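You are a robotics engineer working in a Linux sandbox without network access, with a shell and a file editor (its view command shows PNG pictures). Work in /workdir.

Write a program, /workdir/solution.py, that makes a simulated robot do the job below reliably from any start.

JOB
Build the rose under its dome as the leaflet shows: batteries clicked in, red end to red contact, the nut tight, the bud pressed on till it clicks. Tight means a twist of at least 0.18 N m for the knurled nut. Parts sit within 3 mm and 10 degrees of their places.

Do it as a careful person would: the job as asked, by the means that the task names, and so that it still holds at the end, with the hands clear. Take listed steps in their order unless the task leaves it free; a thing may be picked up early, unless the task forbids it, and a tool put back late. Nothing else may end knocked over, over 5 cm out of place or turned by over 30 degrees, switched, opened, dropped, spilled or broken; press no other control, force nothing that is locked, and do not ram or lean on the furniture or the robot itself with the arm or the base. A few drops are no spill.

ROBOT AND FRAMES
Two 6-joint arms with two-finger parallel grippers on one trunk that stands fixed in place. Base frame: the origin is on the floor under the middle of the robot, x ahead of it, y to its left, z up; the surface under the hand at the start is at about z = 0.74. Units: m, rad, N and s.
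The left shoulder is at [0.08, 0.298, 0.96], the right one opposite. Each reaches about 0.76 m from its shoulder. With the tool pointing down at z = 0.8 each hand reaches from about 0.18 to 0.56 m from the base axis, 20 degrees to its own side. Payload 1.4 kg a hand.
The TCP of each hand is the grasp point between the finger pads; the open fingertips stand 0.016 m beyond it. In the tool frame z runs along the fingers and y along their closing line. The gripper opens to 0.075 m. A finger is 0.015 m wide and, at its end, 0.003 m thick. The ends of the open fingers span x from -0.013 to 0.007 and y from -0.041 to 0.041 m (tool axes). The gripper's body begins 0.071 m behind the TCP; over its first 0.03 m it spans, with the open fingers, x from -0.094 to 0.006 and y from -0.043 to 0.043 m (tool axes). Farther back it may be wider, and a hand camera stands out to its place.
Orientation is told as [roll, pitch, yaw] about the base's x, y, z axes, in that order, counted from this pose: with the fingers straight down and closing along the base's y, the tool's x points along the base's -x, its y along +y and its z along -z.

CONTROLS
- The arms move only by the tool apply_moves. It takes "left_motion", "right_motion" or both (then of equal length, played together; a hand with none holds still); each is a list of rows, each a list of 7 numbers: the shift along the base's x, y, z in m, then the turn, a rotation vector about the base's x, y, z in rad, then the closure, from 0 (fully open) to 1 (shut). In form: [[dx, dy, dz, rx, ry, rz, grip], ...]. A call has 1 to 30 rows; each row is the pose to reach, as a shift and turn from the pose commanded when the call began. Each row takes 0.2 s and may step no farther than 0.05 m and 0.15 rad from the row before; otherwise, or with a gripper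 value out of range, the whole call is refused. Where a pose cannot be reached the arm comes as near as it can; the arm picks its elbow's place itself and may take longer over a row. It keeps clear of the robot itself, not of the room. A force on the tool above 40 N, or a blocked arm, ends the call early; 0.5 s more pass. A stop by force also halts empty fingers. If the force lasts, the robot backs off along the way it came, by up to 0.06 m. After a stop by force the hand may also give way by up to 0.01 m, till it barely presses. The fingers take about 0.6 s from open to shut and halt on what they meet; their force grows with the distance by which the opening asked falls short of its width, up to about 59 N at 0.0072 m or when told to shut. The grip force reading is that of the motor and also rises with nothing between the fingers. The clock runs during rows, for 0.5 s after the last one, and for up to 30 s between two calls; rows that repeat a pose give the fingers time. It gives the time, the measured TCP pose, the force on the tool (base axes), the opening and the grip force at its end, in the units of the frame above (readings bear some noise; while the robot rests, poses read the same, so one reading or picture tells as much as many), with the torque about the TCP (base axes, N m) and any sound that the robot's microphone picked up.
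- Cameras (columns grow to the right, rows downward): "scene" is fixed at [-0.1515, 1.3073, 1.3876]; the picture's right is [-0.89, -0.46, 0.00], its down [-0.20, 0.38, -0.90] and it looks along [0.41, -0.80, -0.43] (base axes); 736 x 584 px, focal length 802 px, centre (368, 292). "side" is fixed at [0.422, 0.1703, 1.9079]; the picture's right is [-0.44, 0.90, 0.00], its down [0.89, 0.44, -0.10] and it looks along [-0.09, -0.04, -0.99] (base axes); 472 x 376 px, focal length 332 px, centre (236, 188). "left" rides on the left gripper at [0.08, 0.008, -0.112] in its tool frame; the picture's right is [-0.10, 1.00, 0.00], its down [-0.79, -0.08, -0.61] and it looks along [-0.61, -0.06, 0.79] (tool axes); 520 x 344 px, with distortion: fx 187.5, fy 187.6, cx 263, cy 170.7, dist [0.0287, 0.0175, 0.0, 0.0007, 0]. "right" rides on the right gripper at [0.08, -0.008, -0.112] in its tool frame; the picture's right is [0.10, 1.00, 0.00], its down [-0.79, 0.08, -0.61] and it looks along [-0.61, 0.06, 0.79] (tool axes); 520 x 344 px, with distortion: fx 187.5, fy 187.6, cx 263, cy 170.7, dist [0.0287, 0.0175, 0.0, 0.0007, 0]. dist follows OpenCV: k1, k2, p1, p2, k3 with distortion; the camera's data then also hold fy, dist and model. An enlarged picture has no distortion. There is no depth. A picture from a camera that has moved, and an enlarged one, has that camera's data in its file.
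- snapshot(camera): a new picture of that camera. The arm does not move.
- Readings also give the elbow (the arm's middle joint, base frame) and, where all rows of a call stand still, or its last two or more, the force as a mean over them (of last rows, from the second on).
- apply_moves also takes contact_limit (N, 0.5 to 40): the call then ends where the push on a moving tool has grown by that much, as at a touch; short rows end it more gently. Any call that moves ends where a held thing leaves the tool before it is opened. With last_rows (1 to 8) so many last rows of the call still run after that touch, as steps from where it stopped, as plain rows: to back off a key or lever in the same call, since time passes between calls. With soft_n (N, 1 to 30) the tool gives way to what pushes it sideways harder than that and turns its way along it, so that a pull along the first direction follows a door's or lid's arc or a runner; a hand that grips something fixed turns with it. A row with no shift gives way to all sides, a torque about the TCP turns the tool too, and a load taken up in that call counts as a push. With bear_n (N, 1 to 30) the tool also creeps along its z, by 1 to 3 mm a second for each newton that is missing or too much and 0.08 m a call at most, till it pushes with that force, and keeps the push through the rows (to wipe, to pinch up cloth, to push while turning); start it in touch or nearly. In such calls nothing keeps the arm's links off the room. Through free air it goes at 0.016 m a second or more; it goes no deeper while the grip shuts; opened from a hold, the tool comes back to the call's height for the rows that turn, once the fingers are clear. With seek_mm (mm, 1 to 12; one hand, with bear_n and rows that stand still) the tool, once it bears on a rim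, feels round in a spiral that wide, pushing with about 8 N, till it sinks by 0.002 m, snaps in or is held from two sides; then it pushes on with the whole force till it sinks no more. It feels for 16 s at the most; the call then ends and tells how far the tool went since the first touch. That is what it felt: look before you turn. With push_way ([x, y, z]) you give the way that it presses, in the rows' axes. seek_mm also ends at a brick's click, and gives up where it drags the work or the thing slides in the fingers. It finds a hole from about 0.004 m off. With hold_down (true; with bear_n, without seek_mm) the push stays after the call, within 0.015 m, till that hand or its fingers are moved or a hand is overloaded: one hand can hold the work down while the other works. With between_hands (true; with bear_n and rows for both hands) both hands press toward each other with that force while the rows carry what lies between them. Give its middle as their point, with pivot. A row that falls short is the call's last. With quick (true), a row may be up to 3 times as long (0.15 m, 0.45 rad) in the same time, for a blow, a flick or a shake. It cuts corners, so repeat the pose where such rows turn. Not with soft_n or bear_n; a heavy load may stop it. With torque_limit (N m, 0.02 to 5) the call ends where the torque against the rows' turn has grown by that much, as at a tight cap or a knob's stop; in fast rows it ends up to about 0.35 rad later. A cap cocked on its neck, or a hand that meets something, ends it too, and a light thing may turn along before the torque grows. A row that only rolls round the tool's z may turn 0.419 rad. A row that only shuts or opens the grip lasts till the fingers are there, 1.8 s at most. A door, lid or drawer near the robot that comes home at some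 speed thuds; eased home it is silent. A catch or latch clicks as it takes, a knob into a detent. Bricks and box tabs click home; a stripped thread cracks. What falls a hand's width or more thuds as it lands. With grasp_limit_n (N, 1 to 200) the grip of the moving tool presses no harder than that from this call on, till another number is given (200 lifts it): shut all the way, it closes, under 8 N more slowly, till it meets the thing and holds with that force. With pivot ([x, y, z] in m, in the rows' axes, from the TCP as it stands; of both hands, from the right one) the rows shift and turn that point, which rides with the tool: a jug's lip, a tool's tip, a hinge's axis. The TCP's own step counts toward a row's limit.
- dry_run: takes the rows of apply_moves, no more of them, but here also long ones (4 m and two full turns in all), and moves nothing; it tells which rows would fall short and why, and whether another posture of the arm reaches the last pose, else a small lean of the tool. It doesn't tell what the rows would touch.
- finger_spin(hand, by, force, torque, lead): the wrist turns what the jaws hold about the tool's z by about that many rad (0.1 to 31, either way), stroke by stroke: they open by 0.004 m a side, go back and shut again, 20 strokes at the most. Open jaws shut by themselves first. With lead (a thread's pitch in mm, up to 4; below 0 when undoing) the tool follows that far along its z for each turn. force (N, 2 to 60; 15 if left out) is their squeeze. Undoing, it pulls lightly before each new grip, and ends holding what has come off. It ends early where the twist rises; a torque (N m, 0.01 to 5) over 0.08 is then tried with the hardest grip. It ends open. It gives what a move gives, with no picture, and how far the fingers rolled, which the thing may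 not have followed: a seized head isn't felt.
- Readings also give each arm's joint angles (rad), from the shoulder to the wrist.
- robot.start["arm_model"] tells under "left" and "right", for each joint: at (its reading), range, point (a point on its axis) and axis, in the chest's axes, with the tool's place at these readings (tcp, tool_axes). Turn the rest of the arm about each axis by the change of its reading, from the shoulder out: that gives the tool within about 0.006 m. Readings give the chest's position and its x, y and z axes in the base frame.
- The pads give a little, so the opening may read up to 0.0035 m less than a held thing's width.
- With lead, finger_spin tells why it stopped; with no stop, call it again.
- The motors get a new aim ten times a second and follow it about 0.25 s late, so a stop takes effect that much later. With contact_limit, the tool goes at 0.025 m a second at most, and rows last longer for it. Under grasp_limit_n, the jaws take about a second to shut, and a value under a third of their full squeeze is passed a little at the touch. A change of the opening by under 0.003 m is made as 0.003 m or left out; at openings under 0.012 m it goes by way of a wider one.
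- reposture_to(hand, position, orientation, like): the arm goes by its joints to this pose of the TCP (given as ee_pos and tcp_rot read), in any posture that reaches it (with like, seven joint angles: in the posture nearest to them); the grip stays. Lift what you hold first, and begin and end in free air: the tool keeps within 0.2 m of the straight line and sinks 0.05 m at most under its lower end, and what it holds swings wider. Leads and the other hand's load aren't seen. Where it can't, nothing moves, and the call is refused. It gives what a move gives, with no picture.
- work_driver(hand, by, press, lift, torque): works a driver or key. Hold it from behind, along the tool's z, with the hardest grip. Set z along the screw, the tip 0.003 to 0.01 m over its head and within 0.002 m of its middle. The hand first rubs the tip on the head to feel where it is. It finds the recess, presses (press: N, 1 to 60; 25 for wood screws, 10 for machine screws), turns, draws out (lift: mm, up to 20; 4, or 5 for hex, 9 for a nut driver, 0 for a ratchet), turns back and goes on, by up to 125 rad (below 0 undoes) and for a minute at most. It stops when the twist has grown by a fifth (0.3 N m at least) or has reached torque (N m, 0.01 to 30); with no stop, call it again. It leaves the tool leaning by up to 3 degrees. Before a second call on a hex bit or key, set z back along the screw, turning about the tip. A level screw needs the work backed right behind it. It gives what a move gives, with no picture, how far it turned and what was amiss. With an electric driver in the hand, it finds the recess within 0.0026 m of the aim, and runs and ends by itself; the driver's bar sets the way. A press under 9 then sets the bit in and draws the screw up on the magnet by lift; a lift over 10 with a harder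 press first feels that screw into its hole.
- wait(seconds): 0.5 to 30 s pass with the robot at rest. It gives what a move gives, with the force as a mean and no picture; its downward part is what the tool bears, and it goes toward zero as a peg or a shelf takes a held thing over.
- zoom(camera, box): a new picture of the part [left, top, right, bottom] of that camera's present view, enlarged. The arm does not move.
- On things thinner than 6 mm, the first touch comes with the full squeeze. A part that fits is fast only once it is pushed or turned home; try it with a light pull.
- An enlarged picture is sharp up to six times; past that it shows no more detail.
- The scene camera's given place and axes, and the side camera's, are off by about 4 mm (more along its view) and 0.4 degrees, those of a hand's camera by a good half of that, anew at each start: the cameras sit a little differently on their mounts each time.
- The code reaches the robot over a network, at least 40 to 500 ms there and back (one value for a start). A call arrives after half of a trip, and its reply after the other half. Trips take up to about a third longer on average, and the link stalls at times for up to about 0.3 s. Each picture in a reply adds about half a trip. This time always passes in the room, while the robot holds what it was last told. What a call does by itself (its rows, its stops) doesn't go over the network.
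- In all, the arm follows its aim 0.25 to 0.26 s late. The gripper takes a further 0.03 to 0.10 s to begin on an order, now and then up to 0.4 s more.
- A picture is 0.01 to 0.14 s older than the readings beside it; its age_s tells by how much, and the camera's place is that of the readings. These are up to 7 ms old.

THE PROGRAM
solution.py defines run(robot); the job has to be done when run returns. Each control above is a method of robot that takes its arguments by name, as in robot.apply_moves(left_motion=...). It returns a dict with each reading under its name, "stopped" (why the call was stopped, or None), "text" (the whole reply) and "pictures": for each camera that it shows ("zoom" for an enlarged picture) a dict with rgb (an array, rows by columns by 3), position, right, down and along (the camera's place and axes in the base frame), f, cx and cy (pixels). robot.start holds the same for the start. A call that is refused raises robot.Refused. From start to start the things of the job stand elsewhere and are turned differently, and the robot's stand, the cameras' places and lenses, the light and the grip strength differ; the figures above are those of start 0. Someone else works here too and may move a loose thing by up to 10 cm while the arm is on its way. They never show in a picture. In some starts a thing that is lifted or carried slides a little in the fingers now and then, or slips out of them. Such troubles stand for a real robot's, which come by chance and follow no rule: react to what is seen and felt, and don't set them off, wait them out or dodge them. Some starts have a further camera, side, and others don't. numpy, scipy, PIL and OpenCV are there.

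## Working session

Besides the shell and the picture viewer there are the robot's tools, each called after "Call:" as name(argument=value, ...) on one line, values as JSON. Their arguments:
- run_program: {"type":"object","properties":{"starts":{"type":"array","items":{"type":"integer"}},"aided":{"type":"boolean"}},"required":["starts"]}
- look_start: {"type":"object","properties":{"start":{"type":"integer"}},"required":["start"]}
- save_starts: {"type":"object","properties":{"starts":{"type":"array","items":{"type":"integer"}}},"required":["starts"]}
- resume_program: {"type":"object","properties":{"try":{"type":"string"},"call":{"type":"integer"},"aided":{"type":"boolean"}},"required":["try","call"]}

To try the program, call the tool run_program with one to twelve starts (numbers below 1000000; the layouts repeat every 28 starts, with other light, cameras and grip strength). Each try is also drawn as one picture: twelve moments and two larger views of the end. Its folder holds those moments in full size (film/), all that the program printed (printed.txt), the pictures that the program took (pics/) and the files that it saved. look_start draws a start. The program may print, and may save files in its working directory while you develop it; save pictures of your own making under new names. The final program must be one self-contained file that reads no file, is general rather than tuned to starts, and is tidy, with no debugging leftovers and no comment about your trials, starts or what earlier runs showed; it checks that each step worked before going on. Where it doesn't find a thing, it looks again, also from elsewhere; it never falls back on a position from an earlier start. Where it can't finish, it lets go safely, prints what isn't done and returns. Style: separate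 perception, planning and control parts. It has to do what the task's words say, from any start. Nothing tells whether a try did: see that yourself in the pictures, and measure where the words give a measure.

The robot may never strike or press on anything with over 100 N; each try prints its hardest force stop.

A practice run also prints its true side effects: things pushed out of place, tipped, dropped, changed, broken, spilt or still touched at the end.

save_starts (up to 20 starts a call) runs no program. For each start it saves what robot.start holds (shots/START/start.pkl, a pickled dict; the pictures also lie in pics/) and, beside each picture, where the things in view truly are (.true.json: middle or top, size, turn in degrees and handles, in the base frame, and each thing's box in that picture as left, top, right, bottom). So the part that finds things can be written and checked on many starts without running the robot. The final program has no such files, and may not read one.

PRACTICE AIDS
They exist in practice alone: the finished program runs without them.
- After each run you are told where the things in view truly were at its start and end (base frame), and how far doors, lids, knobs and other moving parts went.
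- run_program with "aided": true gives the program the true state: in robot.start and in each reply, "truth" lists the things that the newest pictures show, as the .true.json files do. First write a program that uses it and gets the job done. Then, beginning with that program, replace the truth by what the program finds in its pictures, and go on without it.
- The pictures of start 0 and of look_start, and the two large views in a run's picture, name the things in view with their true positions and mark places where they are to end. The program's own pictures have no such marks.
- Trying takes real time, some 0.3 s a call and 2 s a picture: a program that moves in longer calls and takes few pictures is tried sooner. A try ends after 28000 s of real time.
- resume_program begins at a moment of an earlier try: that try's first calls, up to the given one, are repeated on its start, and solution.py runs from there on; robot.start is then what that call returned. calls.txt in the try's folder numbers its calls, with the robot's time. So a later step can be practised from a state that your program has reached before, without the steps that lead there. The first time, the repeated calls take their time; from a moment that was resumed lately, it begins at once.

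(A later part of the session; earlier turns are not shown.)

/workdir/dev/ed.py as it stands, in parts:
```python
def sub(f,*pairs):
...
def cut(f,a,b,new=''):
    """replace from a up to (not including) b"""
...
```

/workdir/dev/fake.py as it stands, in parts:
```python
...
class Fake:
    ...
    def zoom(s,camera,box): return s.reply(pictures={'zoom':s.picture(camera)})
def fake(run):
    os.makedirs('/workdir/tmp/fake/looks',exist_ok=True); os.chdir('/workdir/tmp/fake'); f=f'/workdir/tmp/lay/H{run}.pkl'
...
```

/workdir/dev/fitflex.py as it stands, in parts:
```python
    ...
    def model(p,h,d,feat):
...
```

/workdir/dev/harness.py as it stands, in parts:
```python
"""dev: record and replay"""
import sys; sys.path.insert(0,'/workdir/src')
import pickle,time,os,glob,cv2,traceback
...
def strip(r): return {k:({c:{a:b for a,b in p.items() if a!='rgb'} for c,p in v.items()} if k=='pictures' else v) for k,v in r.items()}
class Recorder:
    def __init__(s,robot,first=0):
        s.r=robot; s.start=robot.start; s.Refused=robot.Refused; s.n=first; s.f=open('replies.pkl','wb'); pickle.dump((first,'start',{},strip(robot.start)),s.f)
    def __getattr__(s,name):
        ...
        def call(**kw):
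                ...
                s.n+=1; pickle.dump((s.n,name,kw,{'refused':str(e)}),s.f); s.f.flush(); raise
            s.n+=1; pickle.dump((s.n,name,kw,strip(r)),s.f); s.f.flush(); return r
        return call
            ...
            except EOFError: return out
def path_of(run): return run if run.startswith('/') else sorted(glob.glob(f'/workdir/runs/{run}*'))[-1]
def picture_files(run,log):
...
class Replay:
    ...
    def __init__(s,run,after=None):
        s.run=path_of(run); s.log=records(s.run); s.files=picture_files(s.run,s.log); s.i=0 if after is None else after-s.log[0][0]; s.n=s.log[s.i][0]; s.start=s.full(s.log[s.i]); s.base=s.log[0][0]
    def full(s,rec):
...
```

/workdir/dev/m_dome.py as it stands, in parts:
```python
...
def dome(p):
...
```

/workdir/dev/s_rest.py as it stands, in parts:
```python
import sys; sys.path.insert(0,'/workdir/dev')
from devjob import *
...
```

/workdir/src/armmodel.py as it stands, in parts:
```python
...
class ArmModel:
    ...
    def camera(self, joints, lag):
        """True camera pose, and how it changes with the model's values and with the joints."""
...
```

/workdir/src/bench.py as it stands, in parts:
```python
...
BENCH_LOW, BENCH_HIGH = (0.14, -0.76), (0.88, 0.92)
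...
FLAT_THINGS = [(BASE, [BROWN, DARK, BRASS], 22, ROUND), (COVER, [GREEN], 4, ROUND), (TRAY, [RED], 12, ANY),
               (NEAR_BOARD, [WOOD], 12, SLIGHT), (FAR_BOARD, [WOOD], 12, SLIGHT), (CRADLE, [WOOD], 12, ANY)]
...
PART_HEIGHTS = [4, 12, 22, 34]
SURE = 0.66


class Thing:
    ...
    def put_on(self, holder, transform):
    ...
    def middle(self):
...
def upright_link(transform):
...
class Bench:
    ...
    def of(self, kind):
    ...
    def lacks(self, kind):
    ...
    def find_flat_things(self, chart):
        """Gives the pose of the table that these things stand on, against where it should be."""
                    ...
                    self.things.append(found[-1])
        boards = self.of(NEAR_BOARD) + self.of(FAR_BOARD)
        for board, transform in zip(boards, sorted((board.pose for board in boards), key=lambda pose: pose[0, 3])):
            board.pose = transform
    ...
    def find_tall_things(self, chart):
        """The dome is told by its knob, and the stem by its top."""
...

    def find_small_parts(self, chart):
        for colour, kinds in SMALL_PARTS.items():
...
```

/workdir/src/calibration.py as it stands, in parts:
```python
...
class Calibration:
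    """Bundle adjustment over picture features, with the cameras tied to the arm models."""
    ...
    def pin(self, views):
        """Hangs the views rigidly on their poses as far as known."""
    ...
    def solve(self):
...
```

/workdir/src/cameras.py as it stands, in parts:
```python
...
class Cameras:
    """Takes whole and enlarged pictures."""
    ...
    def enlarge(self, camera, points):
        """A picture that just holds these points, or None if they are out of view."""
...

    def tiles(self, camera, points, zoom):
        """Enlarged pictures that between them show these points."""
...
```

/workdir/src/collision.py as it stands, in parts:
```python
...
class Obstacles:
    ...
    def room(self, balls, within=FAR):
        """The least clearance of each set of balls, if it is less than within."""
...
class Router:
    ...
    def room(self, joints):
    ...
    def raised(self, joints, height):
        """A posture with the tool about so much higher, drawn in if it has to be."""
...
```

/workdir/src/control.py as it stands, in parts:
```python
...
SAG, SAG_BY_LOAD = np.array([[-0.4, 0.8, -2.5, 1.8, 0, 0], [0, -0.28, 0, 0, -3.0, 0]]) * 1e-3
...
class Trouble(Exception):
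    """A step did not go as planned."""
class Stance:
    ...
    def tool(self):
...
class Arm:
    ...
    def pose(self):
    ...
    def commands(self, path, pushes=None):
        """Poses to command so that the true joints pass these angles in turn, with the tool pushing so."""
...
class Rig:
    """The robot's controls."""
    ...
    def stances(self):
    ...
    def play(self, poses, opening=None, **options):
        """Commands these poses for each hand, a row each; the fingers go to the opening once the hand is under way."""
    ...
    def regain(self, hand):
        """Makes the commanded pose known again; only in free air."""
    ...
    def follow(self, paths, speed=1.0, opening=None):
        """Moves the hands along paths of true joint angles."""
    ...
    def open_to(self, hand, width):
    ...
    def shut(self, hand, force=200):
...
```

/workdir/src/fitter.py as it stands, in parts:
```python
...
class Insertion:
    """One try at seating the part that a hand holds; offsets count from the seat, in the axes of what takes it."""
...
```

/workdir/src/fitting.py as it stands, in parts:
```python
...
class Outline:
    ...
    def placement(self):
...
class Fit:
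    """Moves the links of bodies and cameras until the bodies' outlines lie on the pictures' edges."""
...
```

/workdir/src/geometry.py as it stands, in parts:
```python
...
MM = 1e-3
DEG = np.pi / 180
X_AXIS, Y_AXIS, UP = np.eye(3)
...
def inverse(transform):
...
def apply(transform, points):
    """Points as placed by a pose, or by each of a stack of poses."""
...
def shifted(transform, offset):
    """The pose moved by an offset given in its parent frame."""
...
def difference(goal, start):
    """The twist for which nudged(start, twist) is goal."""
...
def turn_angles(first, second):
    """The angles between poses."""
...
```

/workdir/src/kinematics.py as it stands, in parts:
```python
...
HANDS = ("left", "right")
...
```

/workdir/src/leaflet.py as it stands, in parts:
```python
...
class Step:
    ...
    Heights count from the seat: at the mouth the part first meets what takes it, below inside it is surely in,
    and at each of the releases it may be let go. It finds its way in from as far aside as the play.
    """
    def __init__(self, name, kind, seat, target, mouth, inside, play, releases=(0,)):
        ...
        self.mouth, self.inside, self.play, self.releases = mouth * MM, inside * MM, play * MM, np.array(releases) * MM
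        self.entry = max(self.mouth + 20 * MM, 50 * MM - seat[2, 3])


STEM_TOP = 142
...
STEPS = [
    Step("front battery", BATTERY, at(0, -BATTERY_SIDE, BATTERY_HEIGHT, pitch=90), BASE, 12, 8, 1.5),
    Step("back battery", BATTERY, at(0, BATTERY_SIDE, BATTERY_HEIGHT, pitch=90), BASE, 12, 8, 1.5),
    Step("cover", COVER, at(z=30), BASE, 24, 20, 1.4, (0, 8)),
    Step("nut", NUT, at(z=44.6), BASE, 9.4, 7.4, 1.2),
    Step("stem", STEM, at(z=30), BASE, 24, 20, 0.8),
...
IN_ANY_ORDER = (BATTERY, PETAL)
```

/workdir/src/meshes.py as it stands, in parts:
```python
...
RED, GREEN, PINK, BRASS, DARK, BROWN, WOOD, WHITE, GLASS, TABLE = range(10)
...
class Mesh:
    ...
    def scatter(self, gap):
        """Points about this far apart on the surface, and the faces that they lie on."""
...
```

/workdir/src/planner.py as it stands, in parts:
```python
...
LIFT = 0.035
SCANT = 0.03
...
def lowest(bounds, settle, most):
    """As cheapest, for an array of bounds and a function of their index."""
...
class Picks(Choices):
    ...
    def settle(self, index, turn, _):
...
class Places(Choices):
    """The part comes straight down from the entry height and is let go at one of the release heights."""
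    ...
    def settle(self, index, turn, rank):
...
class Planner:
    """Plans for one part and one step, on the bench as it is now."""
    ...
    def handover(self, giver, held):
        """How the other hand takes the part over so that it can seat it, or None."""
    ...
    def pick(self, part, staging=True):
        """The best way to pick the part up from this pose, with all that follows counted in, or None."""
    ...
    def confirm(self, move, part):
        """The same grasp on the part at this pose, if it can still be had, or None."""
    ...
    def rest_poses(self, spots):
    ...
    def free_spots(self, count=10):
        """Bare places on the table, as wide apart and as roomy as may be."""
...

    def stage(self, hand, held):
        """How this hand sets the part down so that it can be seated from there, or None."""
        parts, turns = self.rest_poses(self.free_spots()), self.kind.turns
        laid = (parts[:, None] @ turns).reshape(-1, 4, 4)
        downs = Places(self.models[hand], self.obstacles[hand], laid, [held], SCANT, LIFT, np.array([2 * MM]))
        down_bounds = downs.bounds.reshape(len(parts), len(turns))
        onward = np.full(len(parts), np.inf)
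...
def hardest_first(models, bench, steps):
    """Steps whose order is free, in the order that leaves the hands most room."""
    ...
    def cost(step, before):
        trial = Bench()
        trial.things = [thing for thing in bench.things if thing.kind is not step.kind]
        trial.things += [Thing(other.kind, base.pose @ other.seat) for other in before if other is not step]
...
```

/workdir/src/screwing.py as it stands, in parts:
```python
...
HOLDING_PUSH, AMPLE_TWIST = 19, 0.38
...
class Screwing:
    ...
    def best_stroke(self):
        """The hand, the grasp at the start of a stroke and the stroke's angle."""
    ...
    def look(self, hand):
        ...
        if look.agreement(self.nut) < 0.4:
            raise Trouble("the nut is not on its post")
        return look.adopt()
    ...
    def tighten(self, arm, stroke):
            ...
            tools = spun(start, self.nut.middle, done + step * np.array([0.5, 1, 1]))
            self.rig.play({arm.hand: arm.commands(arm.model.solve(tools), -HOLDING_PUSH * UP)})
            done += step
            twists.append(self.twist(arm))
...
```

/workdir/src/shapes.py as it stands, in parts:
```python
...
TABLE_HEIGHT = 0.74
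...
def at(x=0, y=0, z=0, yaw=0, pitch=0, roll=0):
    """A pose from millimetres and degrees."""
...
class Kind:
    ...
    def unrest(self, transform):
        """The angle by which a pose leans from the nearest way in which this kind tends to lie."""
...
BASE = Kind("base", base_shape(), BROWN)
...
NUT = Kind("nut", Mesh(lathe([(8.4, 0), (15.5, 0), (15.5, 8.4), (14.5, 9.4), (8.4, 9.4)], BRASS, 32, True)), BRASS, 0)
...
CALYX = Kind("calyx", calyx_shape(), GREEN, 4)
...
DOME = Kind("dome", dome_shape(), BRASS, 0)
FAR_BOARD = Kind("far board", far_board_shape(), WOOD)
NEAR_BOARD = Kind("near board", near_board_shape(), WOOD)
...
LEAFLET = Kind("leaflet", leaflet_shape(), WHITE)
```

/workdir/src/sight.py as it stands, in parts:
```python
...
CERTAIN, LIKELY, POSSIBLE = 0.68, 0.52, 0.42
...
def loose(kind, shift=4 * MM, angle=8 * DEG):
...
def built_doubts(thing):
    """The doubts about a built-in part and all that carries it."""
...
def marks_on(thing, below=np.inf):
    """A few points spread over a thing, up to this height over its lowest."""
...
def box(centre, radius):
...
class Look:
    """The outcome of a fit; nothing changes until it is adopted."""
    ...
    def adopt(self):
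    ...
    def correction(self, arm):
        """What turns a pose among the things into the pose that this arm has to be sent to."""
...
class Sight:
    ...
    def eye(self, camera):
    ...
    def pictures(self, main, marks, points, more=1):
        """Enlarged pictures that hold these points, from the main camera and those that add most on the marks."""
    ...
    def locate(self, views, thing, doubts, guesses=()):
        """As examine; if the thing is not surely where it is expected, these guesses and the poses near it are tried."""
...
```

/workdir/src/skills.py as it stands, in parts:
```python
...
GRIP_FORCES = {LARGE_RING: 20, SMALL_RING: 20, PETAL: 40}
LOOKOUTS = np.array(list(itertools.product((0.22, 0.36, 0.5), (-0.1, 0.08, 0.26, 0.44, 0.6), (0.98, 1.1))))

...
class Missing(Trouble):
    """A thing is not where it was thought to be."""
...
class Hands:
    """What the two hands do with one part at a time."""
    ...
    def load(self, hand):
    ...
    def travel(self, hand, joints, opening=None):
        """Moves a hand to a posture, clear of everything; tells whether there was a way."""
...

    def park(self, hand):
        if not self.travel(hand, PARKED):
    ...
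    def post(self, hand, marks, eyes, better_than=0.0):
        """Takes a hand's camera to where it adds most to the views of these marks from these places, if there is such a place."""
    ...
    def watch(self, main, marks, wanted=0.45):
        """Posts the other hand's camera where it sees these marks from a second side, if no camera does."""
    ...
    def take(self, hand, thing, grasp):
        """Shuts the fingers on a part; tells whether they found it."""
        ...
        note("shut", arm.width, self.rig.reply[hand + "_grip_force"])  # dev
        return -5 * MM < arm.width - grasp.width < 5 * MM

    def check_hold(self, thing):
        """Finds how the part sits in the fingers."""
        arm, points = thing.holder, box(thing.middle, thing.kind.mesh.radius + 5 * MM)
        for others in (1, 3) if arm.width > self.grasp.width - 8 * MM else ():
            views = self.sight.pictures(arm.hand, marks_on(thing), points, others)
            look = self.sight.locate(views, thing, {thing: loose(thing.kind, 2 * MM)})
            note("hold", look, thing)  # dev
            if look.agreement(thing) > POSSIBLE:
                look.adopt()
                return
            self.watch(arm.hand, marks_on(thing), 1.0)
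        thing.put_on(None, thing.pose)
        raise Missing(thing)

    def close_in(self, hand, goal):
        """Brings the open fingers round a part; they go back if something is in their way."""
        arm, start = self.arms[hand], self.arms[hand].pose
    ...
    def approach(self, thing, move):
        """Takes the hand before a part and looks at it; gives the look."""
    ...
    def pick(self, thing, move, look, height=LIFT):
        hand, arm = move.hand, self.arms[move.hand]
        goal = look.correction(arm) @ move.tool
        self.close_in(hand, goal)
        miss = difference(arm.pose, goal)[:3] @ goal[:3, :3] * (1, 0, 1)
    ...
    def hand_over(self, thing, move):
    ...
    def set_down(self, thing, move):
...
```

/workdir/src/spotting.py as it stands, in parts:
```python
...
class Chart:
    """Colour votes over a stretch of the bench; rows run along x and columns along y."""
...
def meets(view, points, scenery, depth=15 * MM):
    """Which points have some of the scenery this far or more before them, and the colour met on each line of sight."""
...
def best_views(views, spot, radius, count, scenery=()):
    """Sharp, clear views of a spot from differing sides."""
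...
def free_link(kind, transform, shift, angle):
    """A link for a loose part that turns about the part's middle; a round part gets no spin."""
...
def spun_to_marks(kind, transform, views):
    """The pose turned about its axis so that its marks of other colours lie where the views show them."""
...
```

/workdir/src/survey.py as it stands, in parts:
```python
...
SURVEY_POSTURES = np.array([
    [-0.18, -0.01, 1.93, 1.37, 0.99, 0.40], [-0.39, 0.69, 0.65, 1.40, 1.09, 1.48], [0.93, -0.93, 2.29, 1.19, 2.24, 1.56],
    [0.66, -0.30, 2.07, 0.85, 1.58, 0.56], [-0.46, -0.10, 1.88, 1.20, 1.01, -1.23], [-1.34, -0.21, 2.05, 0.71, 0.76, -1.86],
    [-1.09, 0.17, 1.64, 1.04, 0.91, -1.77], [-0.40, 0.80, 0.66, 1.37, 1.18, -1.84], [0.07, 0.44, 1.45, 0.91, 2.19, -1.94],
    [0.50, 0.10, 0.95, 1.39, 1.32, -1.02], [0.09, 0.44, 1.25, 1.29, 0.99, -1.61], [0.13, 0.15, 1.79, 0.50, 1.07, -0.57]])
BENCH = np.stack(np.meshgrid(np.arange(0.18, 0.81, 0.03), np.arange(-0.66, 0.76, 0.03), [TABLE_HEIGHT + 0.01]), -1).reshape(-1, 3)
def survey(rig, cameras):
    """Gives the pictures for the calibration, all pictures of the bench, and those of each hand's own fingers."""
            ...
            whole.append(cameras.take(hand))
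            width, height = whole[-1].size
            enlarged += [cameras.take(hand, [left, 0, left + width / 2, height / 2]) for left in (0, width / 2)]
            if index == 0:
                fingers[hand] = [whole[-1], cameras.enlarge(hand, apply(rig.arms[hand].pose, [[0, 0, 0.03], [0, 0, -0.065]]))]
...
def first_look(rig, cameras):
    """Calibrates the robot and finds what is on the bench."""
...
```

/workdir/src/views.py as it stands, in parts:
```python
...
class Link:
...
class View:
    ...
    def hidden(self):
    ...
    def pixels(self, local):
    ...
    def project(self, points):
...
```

```bash
cd /workdir; cat > /tmp/e.py <<'E'
import sys; sys.path.insert(0,'/workdir/dev')
from ed import *
cut('src/skills.py','    def check_hold(self','    def close_in(self','''    def check_hold(self, thing):
        """Finds how the part sits in the fingers; tells whether it was seen there."""
        arm, points = thing.holder, box(thing.middle, thing.kind.mesh.radius + 5 * MM)
        if arm.width < EMPTY:
            thing.put_on(None, thing.pose)
            raise Missing(thing)
        for others in (1, 3):
            views = self.sight.pictures(arm.hand, marks_on(thing), points, others)
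            look = self.sight.locate(views, thing, {thing: loose(thing.kind, 2 * MM)})
            note("hold", look, thing)  # dev
            if look.agreement(thing) > POSSIBLE:
                return bool(look.adopt())
            self.watch(arm.hand, marks_on(thing), 1.0)
        return False

''')
sub('src/skills.py','return -5 * MM < arm.width - grasp.width < 5 * MM','return arm.width > EMPTY and abs(arm.width - grasp.width) < 5 * MM',
'LOOKOUTS = ','EMPTY = 0.4 * MM\nLOOKOUTS = ','''        goal = look.correction(arm) @ move.tool
''','''        if abs(arm.width - move.opening) > 2 * MM:
            self.rig.open_to(hand, move.opening)
        goal = look.correction(arm) @ move.tool
''')
sub('src/screwing.py','''            self.rig.play({arm.hand: arm.commands(arm.model.solve(tools), -HOLDING_PUSH * UP)})
''','''            self.rig.play({arm.hand: arm.commands(arm.model.solve(tools), -HOLDING_PUSH * UP)})
''','''raise Trouble("the nut is not on its post")''','''raise Trouble("the nut is not seen on its post")''')
sub('src/survey.py','''            width, height = whole[-1].size
            enlarged += [cameras.take(hand, [left, 0, left + width / 2, height / 2]) for left in (0, width / 2)]
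''','''            enlarged += cameras.beyond_fingers(hand)
''')
sub('src/cameras.py','    def tiles(self','''    def beyond_fingers(self, hand):
        """The upper half of a hand camera's view, enlarged."""
        width, height = self.lenses[hand].size
        return [self.take(hand, [left, 0, left + width / 2, height / 2]) for left in (0, width / 2)]

    def tiles(self''')
sub('src/planner.py','''    def stage(self, hand, held):
        """How this hand sets the part down so that it can be seated from there, or None."""
        parts, turns = self.rest_poses(self.free_spots()), self.kind.turns
        laid = (parts[:, None] @ turns).reshape(-1, 4, 4)
        downs = Places(self.models[hand], self.obstacles[hand], laid, [held], SCANT, LIFT, np.array([2 * MM]))
''','''    def downs(self, hand, held, parts):
        """The ways to set the held part down in these poses."""
        laid = (parts[:, None] @ self.kind.turns).reshape(-1, 4, 4)
        return Places(self.models[hand], self.obstacles[hand], laid, [held], SCANT, LIFT, np.array([2 * MM]))

    def put_away(self, hand, held, part):
        """How this hand gets rid of the part on a bare spot: at rest if it can, else as it is held; or None."""
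        spots = self.free_spots()
        hanging = part @ pose(-self.kind.mesh.middle)
        hanging[:3, 3] = part[:3, :3] @ -self.kind.mesh.middle
        hanging[2, 3] -= apply(hanging, self.kind.mesh.points)[:, 2].min()
        as_held = np.array([pose(spot + rise * MM * UP) @ at(yaw=yaw) @ hanging
                            for rise in (0, 6, 15) for spot in spots for yaw in range(0, 360, 30)])
        for parts in (self.rest_poses(spots), *np.split(as_held, 3)):
            downs = self.downs(hand, held, parts)
            move = lowest(downs.bounds[0, :, 0], lambda index: downs.settle(0, index, 0), 40)
            if move:
                return move
        return None

    def stage(self, hand, held):
        """How this hand sets the part down so that it can be seated from there, or None."""
        parts, turns = self.rest_poses(self.free_spots()), self.kind.turns
        downs = self.downs(hand, held, parts)
        laid = downs.parts
''','''        hanging = part @ pose(-self.kind.mesh.middle)
        hanging[:3, 3] = part[:3, :3] @ -self.kind.mesh.middle
''','''        hanging = pose(matrix=part[:3, :3]) @ pose(-self.kind.mesh.middle)
''')
sub('src/bench.py','''    def find_small_parts(self, chart):''','''    def drop_unseen(self, views):
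        """Fits the loose things again and strikes off those that these views do not bear out."""
        for thing in [thing for thing in self.things if thing.holder is None and thing.kind is not LEAFLET]:
            scenery = self.scenery(thing.middle, thing)
            shown = best_views(views, thing.middle, min(thing.kind.mesh.radius, 0.04), 6, scenery)
            if len(shown) >= 2:
                links = [upright_link(thing.pose) if thing.kind in UPRIGHT else free_link(thing.kind, thing.pose, 3 * MM, 8 * DEG)]
                fit = Fit([(view, thing.kind.mesh, links) for view in shown], lambda view: scenery + view.robot)
                agreement = fit.solve([4 * MM, 2.5 * MM, 1.5 * MM]).agreement(links[0])[0]
                print("refit", thing.kind.name, round(agreement, 2))  # dev
                if agreement > (0.25 if thing.kind is DOME else 0.42):
                    thing.pose = links[0].pose
                else:
                    self.things.remove(thing)

    def find_small_parts(self, chart):''','SURE = 0.66\n','UPRIGHT = [kind for kind, *_ in FLAT_THINGS] + [DOME]\nSURE = 0.66\n')
E
python3 /tmp/e.py
cat > src/scout.py <<'E'
import numpy as np
from geometry import *
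from kinematics import *
from shapes import *
from spotting import *
from bench import *
from control import *
from sight import *
from skills import *
from survey import *

# ----------------------------------------------------------------------------
# Noticing that things have moved, and finding them again.
# ----------------------------------------------------------------------------
STRAY = 0.14


class Scout:
    def __init__(self, hands):
        self.hands, self.rig, self.bench, self.sight = hands, hands.rig, hands.bench, hands.sight
        self.cameras, self.shown = self.sight.cameras, {}

    def colour_shares(self, view, thing):
        """How surely each point on a thing shows in its own colour; nan where it is hidden."""
        mesh = thing.kind.mesh
        points, faces = mesh.scatter(max(3 * MM, mesh.radius / 20))
        solid = mesh.colours[faces] != GLASS
        points, colours = apply(thing.pose, points[solid]), mesh.colours[faces[solid]]
        opaque = [other.shape for other in self.bench.things if other.kind is not DOME]
        clear = view.shows(points) & ~meets(view, points, opaque, 3 * MM)[0]
        shares = view.palette(view.sample(view.project(points)[None])[0])[np.arange(len(points)), colours]
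        return np.where(clear, shares, np.nan)

    def moved_things(self):
        """The loose things that have lost their colour in a fixed camera's picture since they last showed in it."""
        view, moved = self.cameras.take("scene"), []
        for thing in self.bench.things:
            if thing.holder is None and thing.kind is not LEAFLET:
                shares = self.colour_shares(view, thing)
                place, before = self.shown.get(thing, (thing.middle, shares))
                if np.linalg.norm(place - thing.middle) > 4 * MM:
                    place, before = thing.middle, shares
                both = np.isfinite(shares + before)
                if before[both].sum() > max(4, 0.2 * np.nansum(before)) and shares[both].sum() < 0.55 * before[both].sum():
                    note("moved", thing.kind.name, "%.1f %.1f" % (before[both].sum(), shares[both].sum()))  # dev
                    moved.append(thing)
                self.shown[thing] = place, np.where(np.isfinite(shares), shares, before)
        return moved

    def empty_hands(self):
        return [hand for hand in HANDS if not self.hands.load(hand)]

    def views_round(self, marks, points, count):
        """Pictures of these points from so many lookouts of each empty hand, and from the fixed cameras."""
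        views = []
        for hand in self.empty_hands():
            self.hands.rise(hand)
            self.hands.park(hand)
        for hand in self.empty_hands():
            for _ in range(count):
                if self.hands.post(hand, marks, [view.pose[:3, 3] for view in views], -0.1):
                    views += filter(None, [self.cameras.enlarge(hand, points)])
            self.hands.park(hand)
        return views + list(filter(None, [self.cameras.enlarge(camera, points) for camera in self.cameras.fixed]))

    def views_of_bench(self, swing):
        """The first round of pictures again, with the arms swung aside by this angle."""
        views = []
        for hand in self.empty_hands():
            for posture in SURVEY_POSTURES + swing * np.eye(6)[0]:
                if self.hands.travel(hand, posture):
                    views += self.cameras.beyond_fingers(hand)
            self.hands.park(hand)
        return views + [view for camera in self.cameras.fixed for view in self.cameras.tiles(camera, BENCH, 2.6)]

    def take_in(self, views, low, high):
        """Brings the bench up to date with what these views show of a stretch of it."""
        bench, bases = self.bench, self.bench.of(BASE)
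        self.cameras.calibration.pin(views)
        before = list(bench.things)
        bench.drop_unseen(views, low, high)
        chart = Chart(views, low, high)
        bench.find_flat_things(chart)
        bench.find_tall_things(chart)
        bench.find_small_parts(chart)
        for thing in bench.of(BASE) + bench.of(CALYX):
            if thing not in before:
                thing.pose = spun_to_marks(thing.kind, thing.pose, best_views(views, thing.middle, thing.kind.mesh.radius, 8))
        for old in bases:
            for new in bench.of(BASE):
                old.pose = new.pose
                bench.things.remove(new)
            bench.things.append(old)
        for thing in bench.things:  # dev
            if thing not in before:  # dev
                note("found", thing.kind.name, "%.2f" % thing.agreement, thing.middle, thing.kind.unrest(thing.pose) / DEG + 1)  # dev

    def search(self, kind, spot=None):
        """Looks round a spot, then over the whole bench, until no thing of this kind is missing; tells whether none is."""
        if spot is not None:
            spot = np.r_[spot[:2], TABLE_HEIGHT + 0.01]
            marks = spot + np.stack(np.meshgrid(*[np.linspace(-0.07, 0.07, 5)] * 2, [0]), -1).reshape(-1, 3)
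            reach = STRAY + (kind.mesh.radius if kind in UPRIGHT else 0)
            points = np.vstack([box(spot, reach)[[0, 1, 3, 4]], spot + 2 * kind.mesh.middle])
            self.take_in(self.views_round(marks, points, 3), spot[:2] - reach, spot[:2] + reach)
        for swing in (0.0, 0.15):
            if self.bench.lacks(kind):
                self.take_in(self.views_of_bench(swing), BENCH_LOW, BENCH_HIGH)
        return not self.bench.lacks(kind)
E
cat > src/job.py <<'E'
import itertools
import numpy as np
from geometry import *
from kinematics import *
from shapes import *
from calibration import *
from control import *
from cameras import *
from leaflet import *
from planner import *
from survey import *
from sight import *
from skills import *
from fitter import *
from screwing import *
from scout import *

# ----------------------------------------------------------------------------
# THE JOB: the leaflet's steps in turn, each checked and tried again if need be.
# ----------------------------------------------------------------------------
TRIES = 7


class Job:
    def __init__(self, robot):
        calibration = Calibration()
        self.rig, self.models = Rig(robot, calibration.arms), calibration.arms
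        cameras = Cameras(self.rig, calibration)
        self.bench = first_look(self.rig, cameras)
        self.sight = Sight(self.rig, cameras, self.bench)
        self.hands = Hands(self.rig, self.sight, self.bench)
        self.scout = Scout(self.hands)
        self.fitted, self.done, self.strays = {}, [], []

    def planner(self, thing, step):
        return Planner(self.models, self.bench, thing, step)

    def on_base(self, thing):
        return np.linalg.norm((thing.middle - self.bench.of(BASE)[0].middle)[:2]) < 0.07

    def take_stock(self, kind):
        """Finds again whatever has been moved or lost, and what is needed for a step with this kind of part."""
        self.strays += [thing for thing in self.scout.moved_things() if thing not in self.strays]
        while self.strays:
            thing = self.strays.pop()
            if thing in self.bench.things:
                self.scout.search(thing.kind, thing.middle)
        for needed in (BASE, kind):
            if self.bench.lacks(needed) and not self.scout.search(needed):
                raise Trouble(f"the {needed.name} is not to be found")

    def pick_up(self, step):
        """Picks up the handiest part for a step; one that lies amiss on the base comes first."""
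        for _ in range(4):
            things = [thing for thing in self.bench.of(step.kind) if thing.holder is None]
            planners = [self.planner(thing, step) for thing in list(filter(self.on_base, things)) or things]
            plans = [(move, planner) for planner in planners if (move := planner.pick(planner.thing.pose))]
            if not plans:
                raise Trouble(f"no hand can pick up the {step.kind.name}")
            move, planner = min(plans, key=lambda plan: plan[0].cost)
            thing, spin = planner.thing, inverse(planner.thing.pose) @ move.part
            note("PLAN", step.name, move.hand, "%.1f" % move.cost, np.arccos(-move.tool[2, 2]) / DEG + 1)  # dev
            look = self.hands.approach(thing, move)
            move = planner.confirm(move, thing.pose @ spin)
            if move:
                return self.hands.pick(thing, move, look, max(LIFT, step.entry * self.on_base(thing)))
        raise Trouble(f"there is no room for the fingers at the {step.kind.name}")

    def fetch(self, step):
        """Gets a part into a hand that can seat it; gives the part and that hand's move."""
        for _ in range(6):
            if not any(map(self.hands.load, HANDS)):
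                self.pick_up(step)
            thing = next(filter(None, map(self.hands.load, HANDS)))
            planner, hand, held = self.planner(thing, step), thing.holder.hand, self.hands.held(thing)
            if move := planner.seat(hand, held):
                note("seat", "%.1f" % move.cost, np.arccos(-move.tool[2, 2]) / DEG + 1, move.release)  # dev
                return thing, move
            if move := planner.handover(hand, held):
                self.hands.hand_over(thing, move)
            elif move := planner.stage(hand, held) or planner.put_away(hand, held, thing.pose):
                note("stage", move.part[:3, 3])  # dev
                self.hands.set_down(thing, move)
        raise Trouble(f"no hand can seat the {step.name}")

    def seen_in_seat(self, step, thing, views):
        """Whether these views show a part in its seat; None if they do not show it at all."""
        seat = inverse(thing.holder.place) @ thing.place
        higher = [shifted(seat, height * UP) for height in np.arange(6 * MM, step.mouth + 6 * MM, 6 * MM)]
        look = self.sight.locate(views, thing, {**built_doubts(thing.holder), thing: loose(thing.kind, 2.5 * MM, 4 * DEG)}, higher)
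        note("CHECK", look, thing, thing.holder)  # dev
        if look.agreement(thing) < LIKELY:
            return None
        found = look.links[thing].pose
        miss = apply(found, thing.kind.mesh.middle) - apply(seat, thing.kind.mesh.middle)
        miss[2] = np.clip(0, miss[2] - step.leeway, miss[2])
        lean = turn_angles(found, seat) if thing.kind.symmetry in (1, 4) else np.arccos(min(1, found[:3, 2] @ seat[:3, 2]))
        if abs(miss).max() < 3 * MM and lean < 10 * DEG:
            thing.local = found
            return True
        self.amiss = thing.holder.pose @ found
        return False

    def check(self, step, hand):
        """Makes sure that a part that was let go is in its seat."""
        thing = self.fitted[step.name]
        marks, points = marks_on(thing), box(thing.middle, thing.kind.mesh.radius + 0.01)
        views = self.sight.pictures(hand, marks, points, 2)
        if self.seen_in_seat(step, thing, views):
            return
        seated = self.seen_in_seat(step, thing, self.scout.views_round(marks, points, 2))
        if seated is None:
            self.bench.things.remove(thing)
            seated = not self.scout.search(thing.kind, thing.middle)
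            self.bench.things += [thing] if seated else []
        elif not seated:
            thing.put_on(None, self.amiss)
        if not seated:
            del self.fitted[step.name]
            raise Trouble(f"the {step.name} is not in its seat")

    def recover(self, step):
        """Gets the hands clear after trouble, and finds out whether they still hold anything."""
        for hand in HANDS:
            thing = self.hands.load(hand)
            if thing:
                self.hands.rise(hand, 0.04)
            self.rig.regain(hand)
            if thing and not self.hands.check_hold(thing):
                self.put_away(step)
                raise Missing(thing)

    def put_away(self, step):
        for thing in filter(None, map(self.hands.load, HANDS)):
            move = self.planner(thing, step).put_away(thing.holder.hand, self.hands.held(thing), thing.pose)
            if move:
                self.hands.set_down(thing, move)

    def carry_out(self, step):
        """Tells whether the step got done."""
        hand = HANDS[0]
        for attempt in range(TRIES):
            try:
                if attempt:
                    self.recover(step)
                self.take_stock(step.kind)
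                if step.name not in self.fitted:
                    thing, move = self.fetch(step)
                    hand = move.hand
                    Insertion(self.hands, thing, step, self.bench.of(step.target)[0], move).run()
                    self.fitted[step.name] = thing
                self.check(step, hand)
                if step.kind is NUT:
                    Screwing(self.hands, self.fitted[step.name], self.bench.of(BASE)[0]).run()
                return True
            except Trouble as trouble:
                print(f"{step.name}: {trouble}")
                note("TROUBLE", str(trouble))  # dev
                self.strays += [trouble.thing] if isinstance(trouble, Missing) else []
        return False

    def steps_left(self):
        return [step for step in STEPS if step.name not in self.done]

    def next_step(self):
        steps = self.steps_left()
        alike = [step for step in steps if step.kind is steps[0].kind]
        if steps[0].kind in IN_ANY_ORDER and self.bench.of(BASE):
            return hardest_first(self.models, self.bench, alike)[0]
        return steps[0]

    def stand_down(self, step):
        """Sets down what is held and takes the hands clear."""
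        for action in (lambda: self.put_away(step), *[lambda hand=hand: self.hands.park(hand) for hand in HANDS]):
            try:
                action()
            except Trouble as trouble:
                print(trouble)

    def run(self):
        step = None
        while self.steps_left():
            step = self.next_step()
            if not self.carry_out(step):
                break
            self.done.append(step.name)
            checkpoint(self, step)  # dev
        self.stand_down(step)
        left = [step.name for step in self.steps_left()]
        print("Not done: " + ", ".join(left) if left else "The rose stands under its dome.")


def checkpoint(job, step):  # dev
    pass  # dev


def run(robot):
    Job(robot).run()
E
cat > /tmp/e.py <<'E'
import sys; sys.path.insert(0,'/workdir/dev')
from ed import *
sub('src/bench.py','''    def drop_unseen(self, views):
        """Fits the loose things again and strikes off those that these views do not bear out."""
        for thing in [thing for thing in self.things if thing.holder is None and thing.kind is not LEAFLET]:
''','''    def drop_unseen(self, views, low, high):
        """Fits the loose things on a stretch of the bench again, and strikes off those that the views do not bear out."""
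        for thing in [thing for thing in self.things if thing.holder is None and thing.kind is not LEAFLET
                      and ((thing.middle[:2] > low) & (thing.middle[:2] < high)).all()]:
''','''            if len(shown) >= 2:
                links = [upright''','''            if len(shown) >= 2:
                links = [upright''','''        boards = self.of(NEAR_BOARD) + self.of(FAR_BOARD)
''','''        if not found:
            return np.eye(4)
        boards = self.of(NEAR_BOARD) + self.of(FAR_BOARD)
''')
sub('src/skills.py','''    def park(self, hand):''','''    def rise(self, hand, height=None):
        """Lifts a hand straight up: so far, or else until it is higher than anything on the bench."""
        arm = self.arms[hand]
        height = height or TABLE_HEIGHT + 0.22 - arm.pose[2, 3]
        router = self.router(hand)
        router.ends = [(arm.joints, router.room(arm.joints))]
        for higher in router.raised(arm.joints, height) if height > 0.01 else ():
            if router.clear(arm.joints, higher):
                self.rig.follow({hand: [higher]}, 0.7)

    def park(self, hand):''')
sub('src/leaflet.py','''        self.entry = max(self.mouth + 20 * MM, 50 * MM - seat[2, 3])
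''','''        self.entry = max(self.mouth + 20 * MM, 50 * MM - seat[2, 3])
        self.leeway = 5 * MM if kind is NUT else 0.0
''','It finds its way in from as far aside as the play.','It finds its way in from as far aside as the play,\n    and may at first stay as much higher as the leeway.')
sub('src/planner.py','''        trial.things = [thing for thing in bench.things if thing.kind is not step.kind]''','''        trial.things = [thing for thing in bench.things if thing.kind is not step.kind or thing.holder]''')
sub('src/job.py','''            if thing in self.bench.things:
                self.scout.search(thing.kind, thing.middle)
''','''            if thing in self.bench.things and thing.holder is None:
                self.scout.search(thing.kind, thing.middle)
''')
E
python3 /tmp/e.py
cat > dev/devjob.py <<'E'
"""dev: notes with overlays, checkpoints"""
from draw import *
import job
from job import *
STATE={'rig':None,'n':0,'dir':'.'}
os.makedirs('looks',exist_ok=True) if os.getcwd().startswith('/workdir/runs') else None
def fmt(x):
    if isinstance(x,np.ndarray) and x.shape==(6,): return dfmt(x)
    if isinstance(x,np.ndarray): return str((x*1e3).round(1))
    if isinstance(x,(float,np.floating)): return '%.1f'%(x*1e3) if abs(x)<.3 else '%.1f'%x
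    return str(x)
def dfmt(d): return '[%.1f %.1f %.1f %.0fdeg]'%(*d[:3]*1e3,np.linalg.norm(d[3:])/DEG)
def show(look,title):
    ims=[]
    for v in {s[0]:0 for s in look.fit.sightings}:
        out=[o for o in look.fit.outlines if o.view is v]; k=480/v.size[0]
        im=cv2.resize(v.rgb[:,:,::-1],None,fx=k,fy=k,interpolation=cv2.INTER_AREA); im=(255*(im/255.)**0.7).astype(np.uint8)
        for o in out:
            for p,m in zip(v.pixels(apply(o.placement(),o.points))[::2],o.matched[::2]): cv2.circle(im,tuple(np.round(((p+.5)*k-.5)*8).astype(int)),5,(255,255,0) if m>.5 else (255,0,255),-1,cv2.LINE_AA,3)
        im=np.ascontiguousarray(im[::-1,::-1] if v.camera in HANDS else im[30:-30]); cv2.putText(im,title,(3,14),0,.45,(0,0,0),3); cv2.putText(im,title,(3,14),0,.45,(255,255,255),1); ims.append(im)
    for i,im in enumerate(ims): cv2.imwrite(f"{STATE['dir']}/looks/{STATE['rig'].robot.n:04d}_{STATE['n']:03d}_{i}.jpg",im)
    STATE['n']+=1
def note(*words):
    rig=STATE['rig']; out=[]; look=None
    for w in words:
        if isinstance(w,Look): look=w
        elif isinstance(w,Thing) and look: L=look.links[w]; out.append(f'{w.kind.name} {look.agreement(w):.2f} d{dfmt(difference(L.pose@pose(w.kind.mesh.middle),L.expected@pose(w.kind.mesh.middle)))}')
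        else: out.append(fmt(w))
    if look: out.append('/'.join(v.camera[:2] for v in {s[0]:0 for s in look.fit.sightings}))
    if look: show(look,f'{rig.robot.n} '+' '.join(o.split(' d[')[0] for o in out))
    line=f"[{rig.robot.n}] "+' '.join(out)
    with open(STATE['dir']+'/notes.txt','a') as f: f.write(' '.join(line.split())+'\n')
def save(obj,rig,name):
    robot=rig.robot; rig.robot=None; pickle.dump(obj,open(f"{STATE['dir']}/ck_{robot.n:04d}_{name}.pkl",'wb')); rig.robot=robot
def checkpoint(J,step):
    note('=====',step.name,'t=%.0f'%getattr(J.rig.robot,'t',0)); save(J,J.rig,step.name.replace(' ',''))
import bench as B
B.print=lambda *a:note(*[str(x) for x in a]) if STATE['rig'] else None
for m in list(sys.modules.values()):
    if '/workdir/src' in str(getattr(m,'__file__','')): m.note=note; m.checkpoint=checkpoint
def restore(run,call): return pickle.load(open(glob.glob(f'{path_of(run)}/ck_{call:04d}_*')[0],'rb'))
def begin(robot):
    J=Job(Recorder(robot)); STATE['rig']=J.rig; save(J,J.rig,'start'); return J
def resume(robot,run,call):
    J=restore(run,call); J.rig.robot=Recorder(robot,call); STATE['rig']=J.rig; return J
def offline():
    os.makedirs('/workdir/tmp/off/looks',exist_ok=True); STATE['dir']='/workdir/tmp/off'; open('/workdir/tmp/off/notes.txt','w')
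    for f in glob.glob('/workdir/tmp/off/looks/*')+glob.glob('/workdir/tmp/off/ck*'): os.remove(f)
def again(run,call):
    """offline: the state at a checkpoint, with the recorded replies to come"""
    J=restore(run,call); J.rig.robot=Replay(run,call); STATE['rig']=J.rig; offline(); return J
E
python3 - <<'E'
import sys; sys.path.insert(0,'/workdir/dev')
from ed import *
sub('dev/harness.py',"s.n+=1; pickle.dump((s.n,name,kw,strip(r)),s.f); s.f.flush(); return r","s.n+=1; s.t=r.get('t',s.t); pickle.dump((s.n,name,kw,strip(r)),s.f); s.f.flush(); return r","s.n=first; s.f=","s.n=first; s.t=0; s.f=","s.run=path_of(run); s.log","s.t=0; s.run=path_of(run); s.log")
cut('dev/fake.py','def fake(run)',None,'''def fake(run,fresh=False):
    os.makedirs('/workdir/tmp/fake/looks',exist_ok=True); os.chdir('/workdir/tmp/fake'); f=f'/workdir/tmp/lay/J{run}.pkl'
    if fresh or not os.path.exists(f):
        R=Replay(run); J=Job(R); J.rig.robot=None; pickle.dump((J,R.start['pictures']),open(f,'wb'))
    J,P=pickle.load(open(f,'rb')); F=Fake(J.hands); F.P=P; J.rig.robot=F; STATE['rig']=J.rig; open('notes.txt','w')
    Look.agreement=lambda s,t:.9; devjob.show=lambda *a:None; devjob.save=lambda *a:None
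    import control
    if control.SAG.any(): control.FRICTION*=1e-3; control.FRICTION_BY_LOAD*=0; control.SAG*=0; control.SAG_BY_LOAD*=0; control.JOINT_STIFFNESS*=100
    Insertion.snap=lambda s:True; Screwing.run=lambda s:note('stroke',s.best_stroke()[2]/DEG+1); Scout.moved_things=lambda s:[]
    def take2(s,hand,thing,grasp): s.rig.robot.want=grasp.width; s.rig.shut(hand); return True
    Hands.take=take2
    def examine(s,views,doubts,reaches=None,guesses=None):
        class F: sightings=[]
        return Look(F,{t:Link(t.local) for t in doubts},{st:Link(st.tool) for st in s.rig.stances().values()})
    Sight.examine=examine; Sight.pictures=lambda *a:[]
    return J
if __name__=='__main__':
    for run in sys.argv[1:]:
        t=time.time(); J=fake(run); J.run(); print(run,'%.0fs'%(time.time()-t),'robot %.0fs'%J.rig.robot.t)
''')
E
export OMP_NUM_THREADS=1; cd dev; timeout 550 python3 fake.py 012_start8 2>&1 | tail -20; grep -c . ../tmp/fake/notes.txt; grep "=====\|TROUBLE" ../tmp/fake/notes.txt | tr '\n' ' '
```

```text
bud: no hand can seat the bud
bud: no hand can seat the bud
bud: no hand can seat the bud
bud: no hand can seat the bud
bud: no hand can seat the bud
bud: no hand can seat the bud
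bud: no hand can seat the bud
Not done: bud, dome
012_start8 107s robot 977s
475
[19] ===== back battery t=45 [39] ===== front battery t=92 [51] ===== cover t=116 [61] ===== nut t=136 [73] ===== stem t=161 [84] ===== front leaf t=182 [105] ===== left leaf t=229 [123] ===== right leaf t=275 [136] ===== calyx t=309 [154] ===== back petal t=349 [171] ===== left petal t=385 [191] ===== right petal t=435 [209] ===== front petal t=473 [221] ===== large ring t=498 [232] ===== small ring t=519 [275] TROUBLE no hand can seat the bud [317] TROUBLE no hand can seat the bud [359] TROUBLE no hand can seat the bud [401] TROUBLE no hand can seat the bud [443] TROUBLE no hand can seat the bud [485] TROUBLE no hand can seat the bud [527] TROUBLE no hand can seat the bud 
```

```bash
cd /workdir; cat > solution.py <<'E'
import sys; sys.path.insert(0,'/workdir/dev')
from devjob import *
def run(robot):
    J=begin(robot)
    J.done+=[s.name for s in STEPS if s.kind in (BATTERY,COVER,NUT,PETAL)]
    J.run()
E
sed -i 's/^TRIES = 7/TRIES = 3/' src/job.py
```

```text
(no output)
```

Call:
run_program(starts=[2,4])

```text
start 2: the program ran to its end; ended at 745 s after 523 calls; force stops 0; side effects: none; picture: runs/024_start2/film.png
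truly, at the start (base frame, m): dome base middle [0.461, -0.224, 0.767], turned -85.0 degrees; battery cover middle [0.395, -0.491, 0.747], turned 11.0 degrees; rose stem middle [0.488, -0.065, 0.799], turned -90.0 degrees; rose leaf middle [0.295, 0.12, 0.75], turned -45.0 degrees; rose leaf middle [0.327, -0.245, 0.745], turned -153.0 degrees; rose leaf middle [0.297, -0.142, 0.745], turned -113.0 degrees; rose calyx middle [0.358, -0.035, 0.761], turned 80.0 degrees; outer petal middle [0.445, 0.133, 0.751], turned 3.0 degrees; outer petal middle [0.538, -0.116, 0.744], turned 6.0 degrees; outer petal middle [0.62, 0.167, 0.744], turned 25.0 degrees; outer petal middle [0.468, 0.267, 0.744], turned -143.0 degrees; large petal ring middle [0.662, 0.05, 0.76], turned -166.0 degrees; small petal ring middle [0.274, 0.204, 0.757], turned -85.0 degrees; clear dome middle [0.58, -0.509, 0.831], turned 139.0 degrees; battery middle [0.607, -0.21, 0.747], turned 106.0 degrees; battery middle [0.508, -0.344, 0.747], turned -39.0 degrees
truly, at the end (base frame, m): dome base middle [0.461, -0.224, 0.767], turned -85.0 degrees; battery cover middle [0.395, -0.491, 0.747], turned 11.0 degrees; rose stem middle [0.463, -0.224, 0.826], turned -85.0 degrees; rose leaf middle [0.44, -0.226, 0.805], turned -176.0 degrees; rose leaf middle [0.465, -0.246, 0.833], turned -84.0 degrees; rose leaf middle [0.46, -0.203, 0.819], turned 96.0 degrees; rose calyx middle [0.463, -0.224, 0.845], turned -174.0 degrees; outer petal middle [0.445, 0.133, 0.751], turned 3.0 degrees; outer petal middle [0.538, -0.116, 0.744], turned 6.0 degrees; outer petal middle [0.62, 0.167, 0.744], turned 25.0 degrees; outer petal middle [0.468, 0.267, 0.744], turned -143.0 degrees; large petal ring middle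 [0.464, -0.225, 0.875], turned 135.0 degrees; small petal ring middle [0.464, -0.225, 0.882], turned -132.0 degrees; clear dome middle [0.58, -0.509, 0.831], turned 139.0 degrees; battery middle [0.607, -0.21, 0.747], turned 106.0 degrees; battery middle [0.508, -0.344, 0.747], turned -39.0 degrees
front leaf: something is in the way of the right hand
bud: no hand can seat the bud
bud: no hand can seat the bud
bud: no hand can seat the bud
Not done: bud, dome

start 4: the program ran to its end; ended at 699 s after 525 calls; force stops 0; side effects: none; picture: runs/024_start4/film.png
truly, at the start (base frame, m): dome base middle [0.439, -0.213, 0.767], turned -1.0 degrees; battery cover middle [0.337, -0.503, 0.747], turned 94.0 degrees; rose stem middle [0.448, -0.074, 0.799], turned -91.0 degrees; rose leaf middle [0.31, 0.22, 0.745], turned -90.0 degrees; rose leaf middle [0.37, -0.066, 0.752], turned -9.0 degrees; rose leaf middle [0.225, -0.283, 0.748], turned -32.0 degrees; rose calyx middle [0.224, -0.024, 0.75], turned 180.0 degrees; outer petal middle [0.587, 0.158, 0.744], turned 0.0 degrees; outer petal middle [0.449, 0.275, 0.744], turned -16.0 degrees; outer petal middle [0.719, 0.06, 0.744], turned -124.0 degrees; outer petal middle [0.26, -0.13, 0.744], turned -90.0 degrees; large petal ring middle [0.56, -0.066, 0.76], turned -10.0 degrees; small petal ring middle [0.241, 0.235, 0.757], turned -21.0 degrees; clear dome middle [0.477, -0.476, 0.831], turned -92.0 degrees; battery middle [0.469, -0.587, 0.747], turned -23.0 degrees; battery middle [0.258, -0.601, 0.747], turned 174.0 degrees
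truly, at the end (base frame, m): dome base middle [0.439, -0.213, 0.767], turned -1.0 degrees; battery cover middle [0.337, -0.503, 0.747], turned 94.0 degrees; rose stem middle [0.44, -0.212, 0.826], turned -91.0 degrees; rose leaf middle [0.418, -0.212, 0.819], turned 179.0 degrees; rose leaf middle [0.461, -0.213, 0.833], turned -1.0 degrees; rose leaf middle [0.439, -0.234, 0.805], turned -91.0 degrees; rose calyx middle [0.44, -0.212, 0.845], turned 179.0 degrees; outer petal middle [0.587, 0.158, 0.744], turned 0.0 degrees; outer petal middle [0.449, 0.275, 0.744], turned -16.0 degrees; outer petal middle [0.719, 0.06, 0.744], turned -124.0 degrees; outer petal middle [0.26, -0.13, 0.744], turned -90.0 degrees; large petal ring middle [0.533, -0.232, 0.757], turned -171.0 degrees; small petal ring middle [0.44, -0.212, 0.872], turned 102.0 degrees; clear dome middle [0.477, -0.476, 0.831], turned -92.0 degrees; battery middle [0.469, -0.587, 0.747], turned -23.0 degrees; battery middle [0.258, -0.601, 0.747], turned 174.0 degrees
small ring: the small ring is not in its seat
small ring: something is in the way of the right hand
small ring: the small ring is not in its seat
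Not done: small ring, bud, dome
```

```bash
cd /workdir; grep -n "=====" runs/024_start2/notes.txt | tr '\n' ' '; echo; sed -n '/===== stem/,/===== front leaf/p' runs/024_start2/notes.txt | head -12| cut -c1-170; sed -n '/===== calyx/,$p' runs/024_start2/notes.txt | head -48 | cut -c1-150
```

```text
13:[123] ===== stem t=130 31:[153] ===== front leaf t=179 46:[181] ===== left leaf t=220 62:[212] ===== right leaf t=264 77:[236] ===== calyx t=299 91:[262] ===== large ring t=339 107:[303] ===== small ring t=412 
[123] ===== stem t=130
[124] PLAN front leaf right 1.0 22.2
[127] before pick leaf 0.90 d[-0.4 -0.4 -0.1 1deg] ri/sc
[128] near grasp [2.2 -0.4 1.5 0deg] elbow 1.22
[131] at grasp [-1.3 7.1 6.2 1deg]
[132] TROUBLE something is in the way of the right hand
[133] PLAN front leaf right 0.9 22.1
[136] before pick leaf 0.89 d[0.1 -0.5 -0.0 0deg] ri/sc
[137] near grasp [0.4 -0.8 1.6 0deg] elbow 1.21
[137] at grasp [0.4 -0.8 1.6 0deg]
[138] shut 12.7 54.2
[141] hold leaf 0.86 d[-2.2 -0.7 -2.1 2deg] ri/sc
[236] ===== calyx t=299
[237] PLAN large ring left 0.5 47.3
[240] before pick large ring 0.71 d[-0.0 0.0 -0.3 2deg] le/sc
[241] near grasp [0.4 0.4 0.4 0deg] elbow 0.95
[241] at grasp [0.4 0.4 0.4 0deg]
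[242] shut 51.6 16.5
[245] hold large ring 0.74 d[-0.2 0.2 0.7 0deg] le/sc
[245] seat 0.3 48.7 0.0
[251] aim large ring 0.74 d[0.1 0.0 -0.1 0deg] stem 0.85 d[0.3 1.4 -0.1 2deg] le/sc/ri
[251] hover [-2. 1.5 31.5]
[254] lowered [0. 0. 0.] [ 0.4 -0.4 30.4] [ 0.5 1.5 18.9] 27.0
[255] down [0.7 0.1 2.6] 0.0
[257] pushed [ 3.3 -1.1 3. ]
[262] CHECK large ring 0.79 d[-0.5 -0.3 1.7 1deg] stem 0.77 d[-0.5 -0.3 0.3 1deg] le/sc/ri
[262] ===== large ring t=339
[263] PLAN small ring right 1.8 24.4
[267] before pick small ring 0.79 d[-0.4 -1.3 0.9 1deg] ri/sc
[268] near grasp [1.3 0.0 -0.2 0deg] elbow 1.12
[268] at grasp [1.3 0.0 -0.2 0deg]
[269] shut 35.6 15.6
[272] hold small ring 0.78 d[-0.9 -0.1 0.5 1deg] ri/sc
[272] seat 1.1 25.8 8.0
[277] aim small ring 0.84 d[1.0 -0.3 -1.6 1deg] stem 0.11 d[-0.2 -0.3 -0.0 0deg] ri/sc/si
[277] hover [ 1.4 -2.9 26.8]
[281] aim small ring 0.84 d[-0.1 0.0 0.2 0deg] stem 0.34 d[-0.0 0.1 -0.8 0deg] ri/sc/si
[281] hover [ 0.9 -0.6 25.9]
[283] lowered [0. 0. 0.] [-0. -0.3 21.5] [ 0.9 0.6 10.3] 18.5
[284] down [1. 1. 6.9] 8.0
[289] CHECK small ring 0.80 d[-0.2 0.1 -0.3 4deg] stem 0.43 d[-0.2 0.3 0.1 2deg] ri/sc/si
[303] CHECK small ring 0.68 d[-0.2 -0.7 2.5 3deg] stem 0.19 d[-0.3 0.4 0.5 1deg] le/le/ri/ri/sc/si
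[303] ===== small ring t=412
[304] PLAN bud right 4.1 4.3
[307] before pick bud 0.90 d[-0.7 -0.1 -0.7 2deg] ri/sc
[308] near grasp [-0.5 -1.0 0.3 0deg] elbow 1.33
[308] at grasp [-0.5 -1.0 0.3 0deg]
[309] shut 15.4 54.1
[312] hold bud 0.77 d[0.6 -0.2 -1.6 1deg] ri/sc
[312] stage [ 285. -110. 748.6]
[316] PLAN bud right 4.4 7.0
[319] before pick bud 0.84 d[0.9 -0.4 -0.2 2deg] ri/sc
[320] near grasp [1.2 -0.7 0.0 0deg] elbow 1.85
[320] at grasp [1.2 -0.7 0.0 0deg]
[321] shut 15.4 54.0
[324] hold bud 0.71 d[0.6 -0.2 -0.6 1deg] ri/sc
[324] stage [ 345. -155. 748.6]
[328] PLAN bud right 4.1 7.0
[331] before pick bud 0.85 d[0.3 1.1 -0.5 2deg] ri/sc
[332] near grasp [0.8 -0.6 0.9 0deg] elbow 1.63
```

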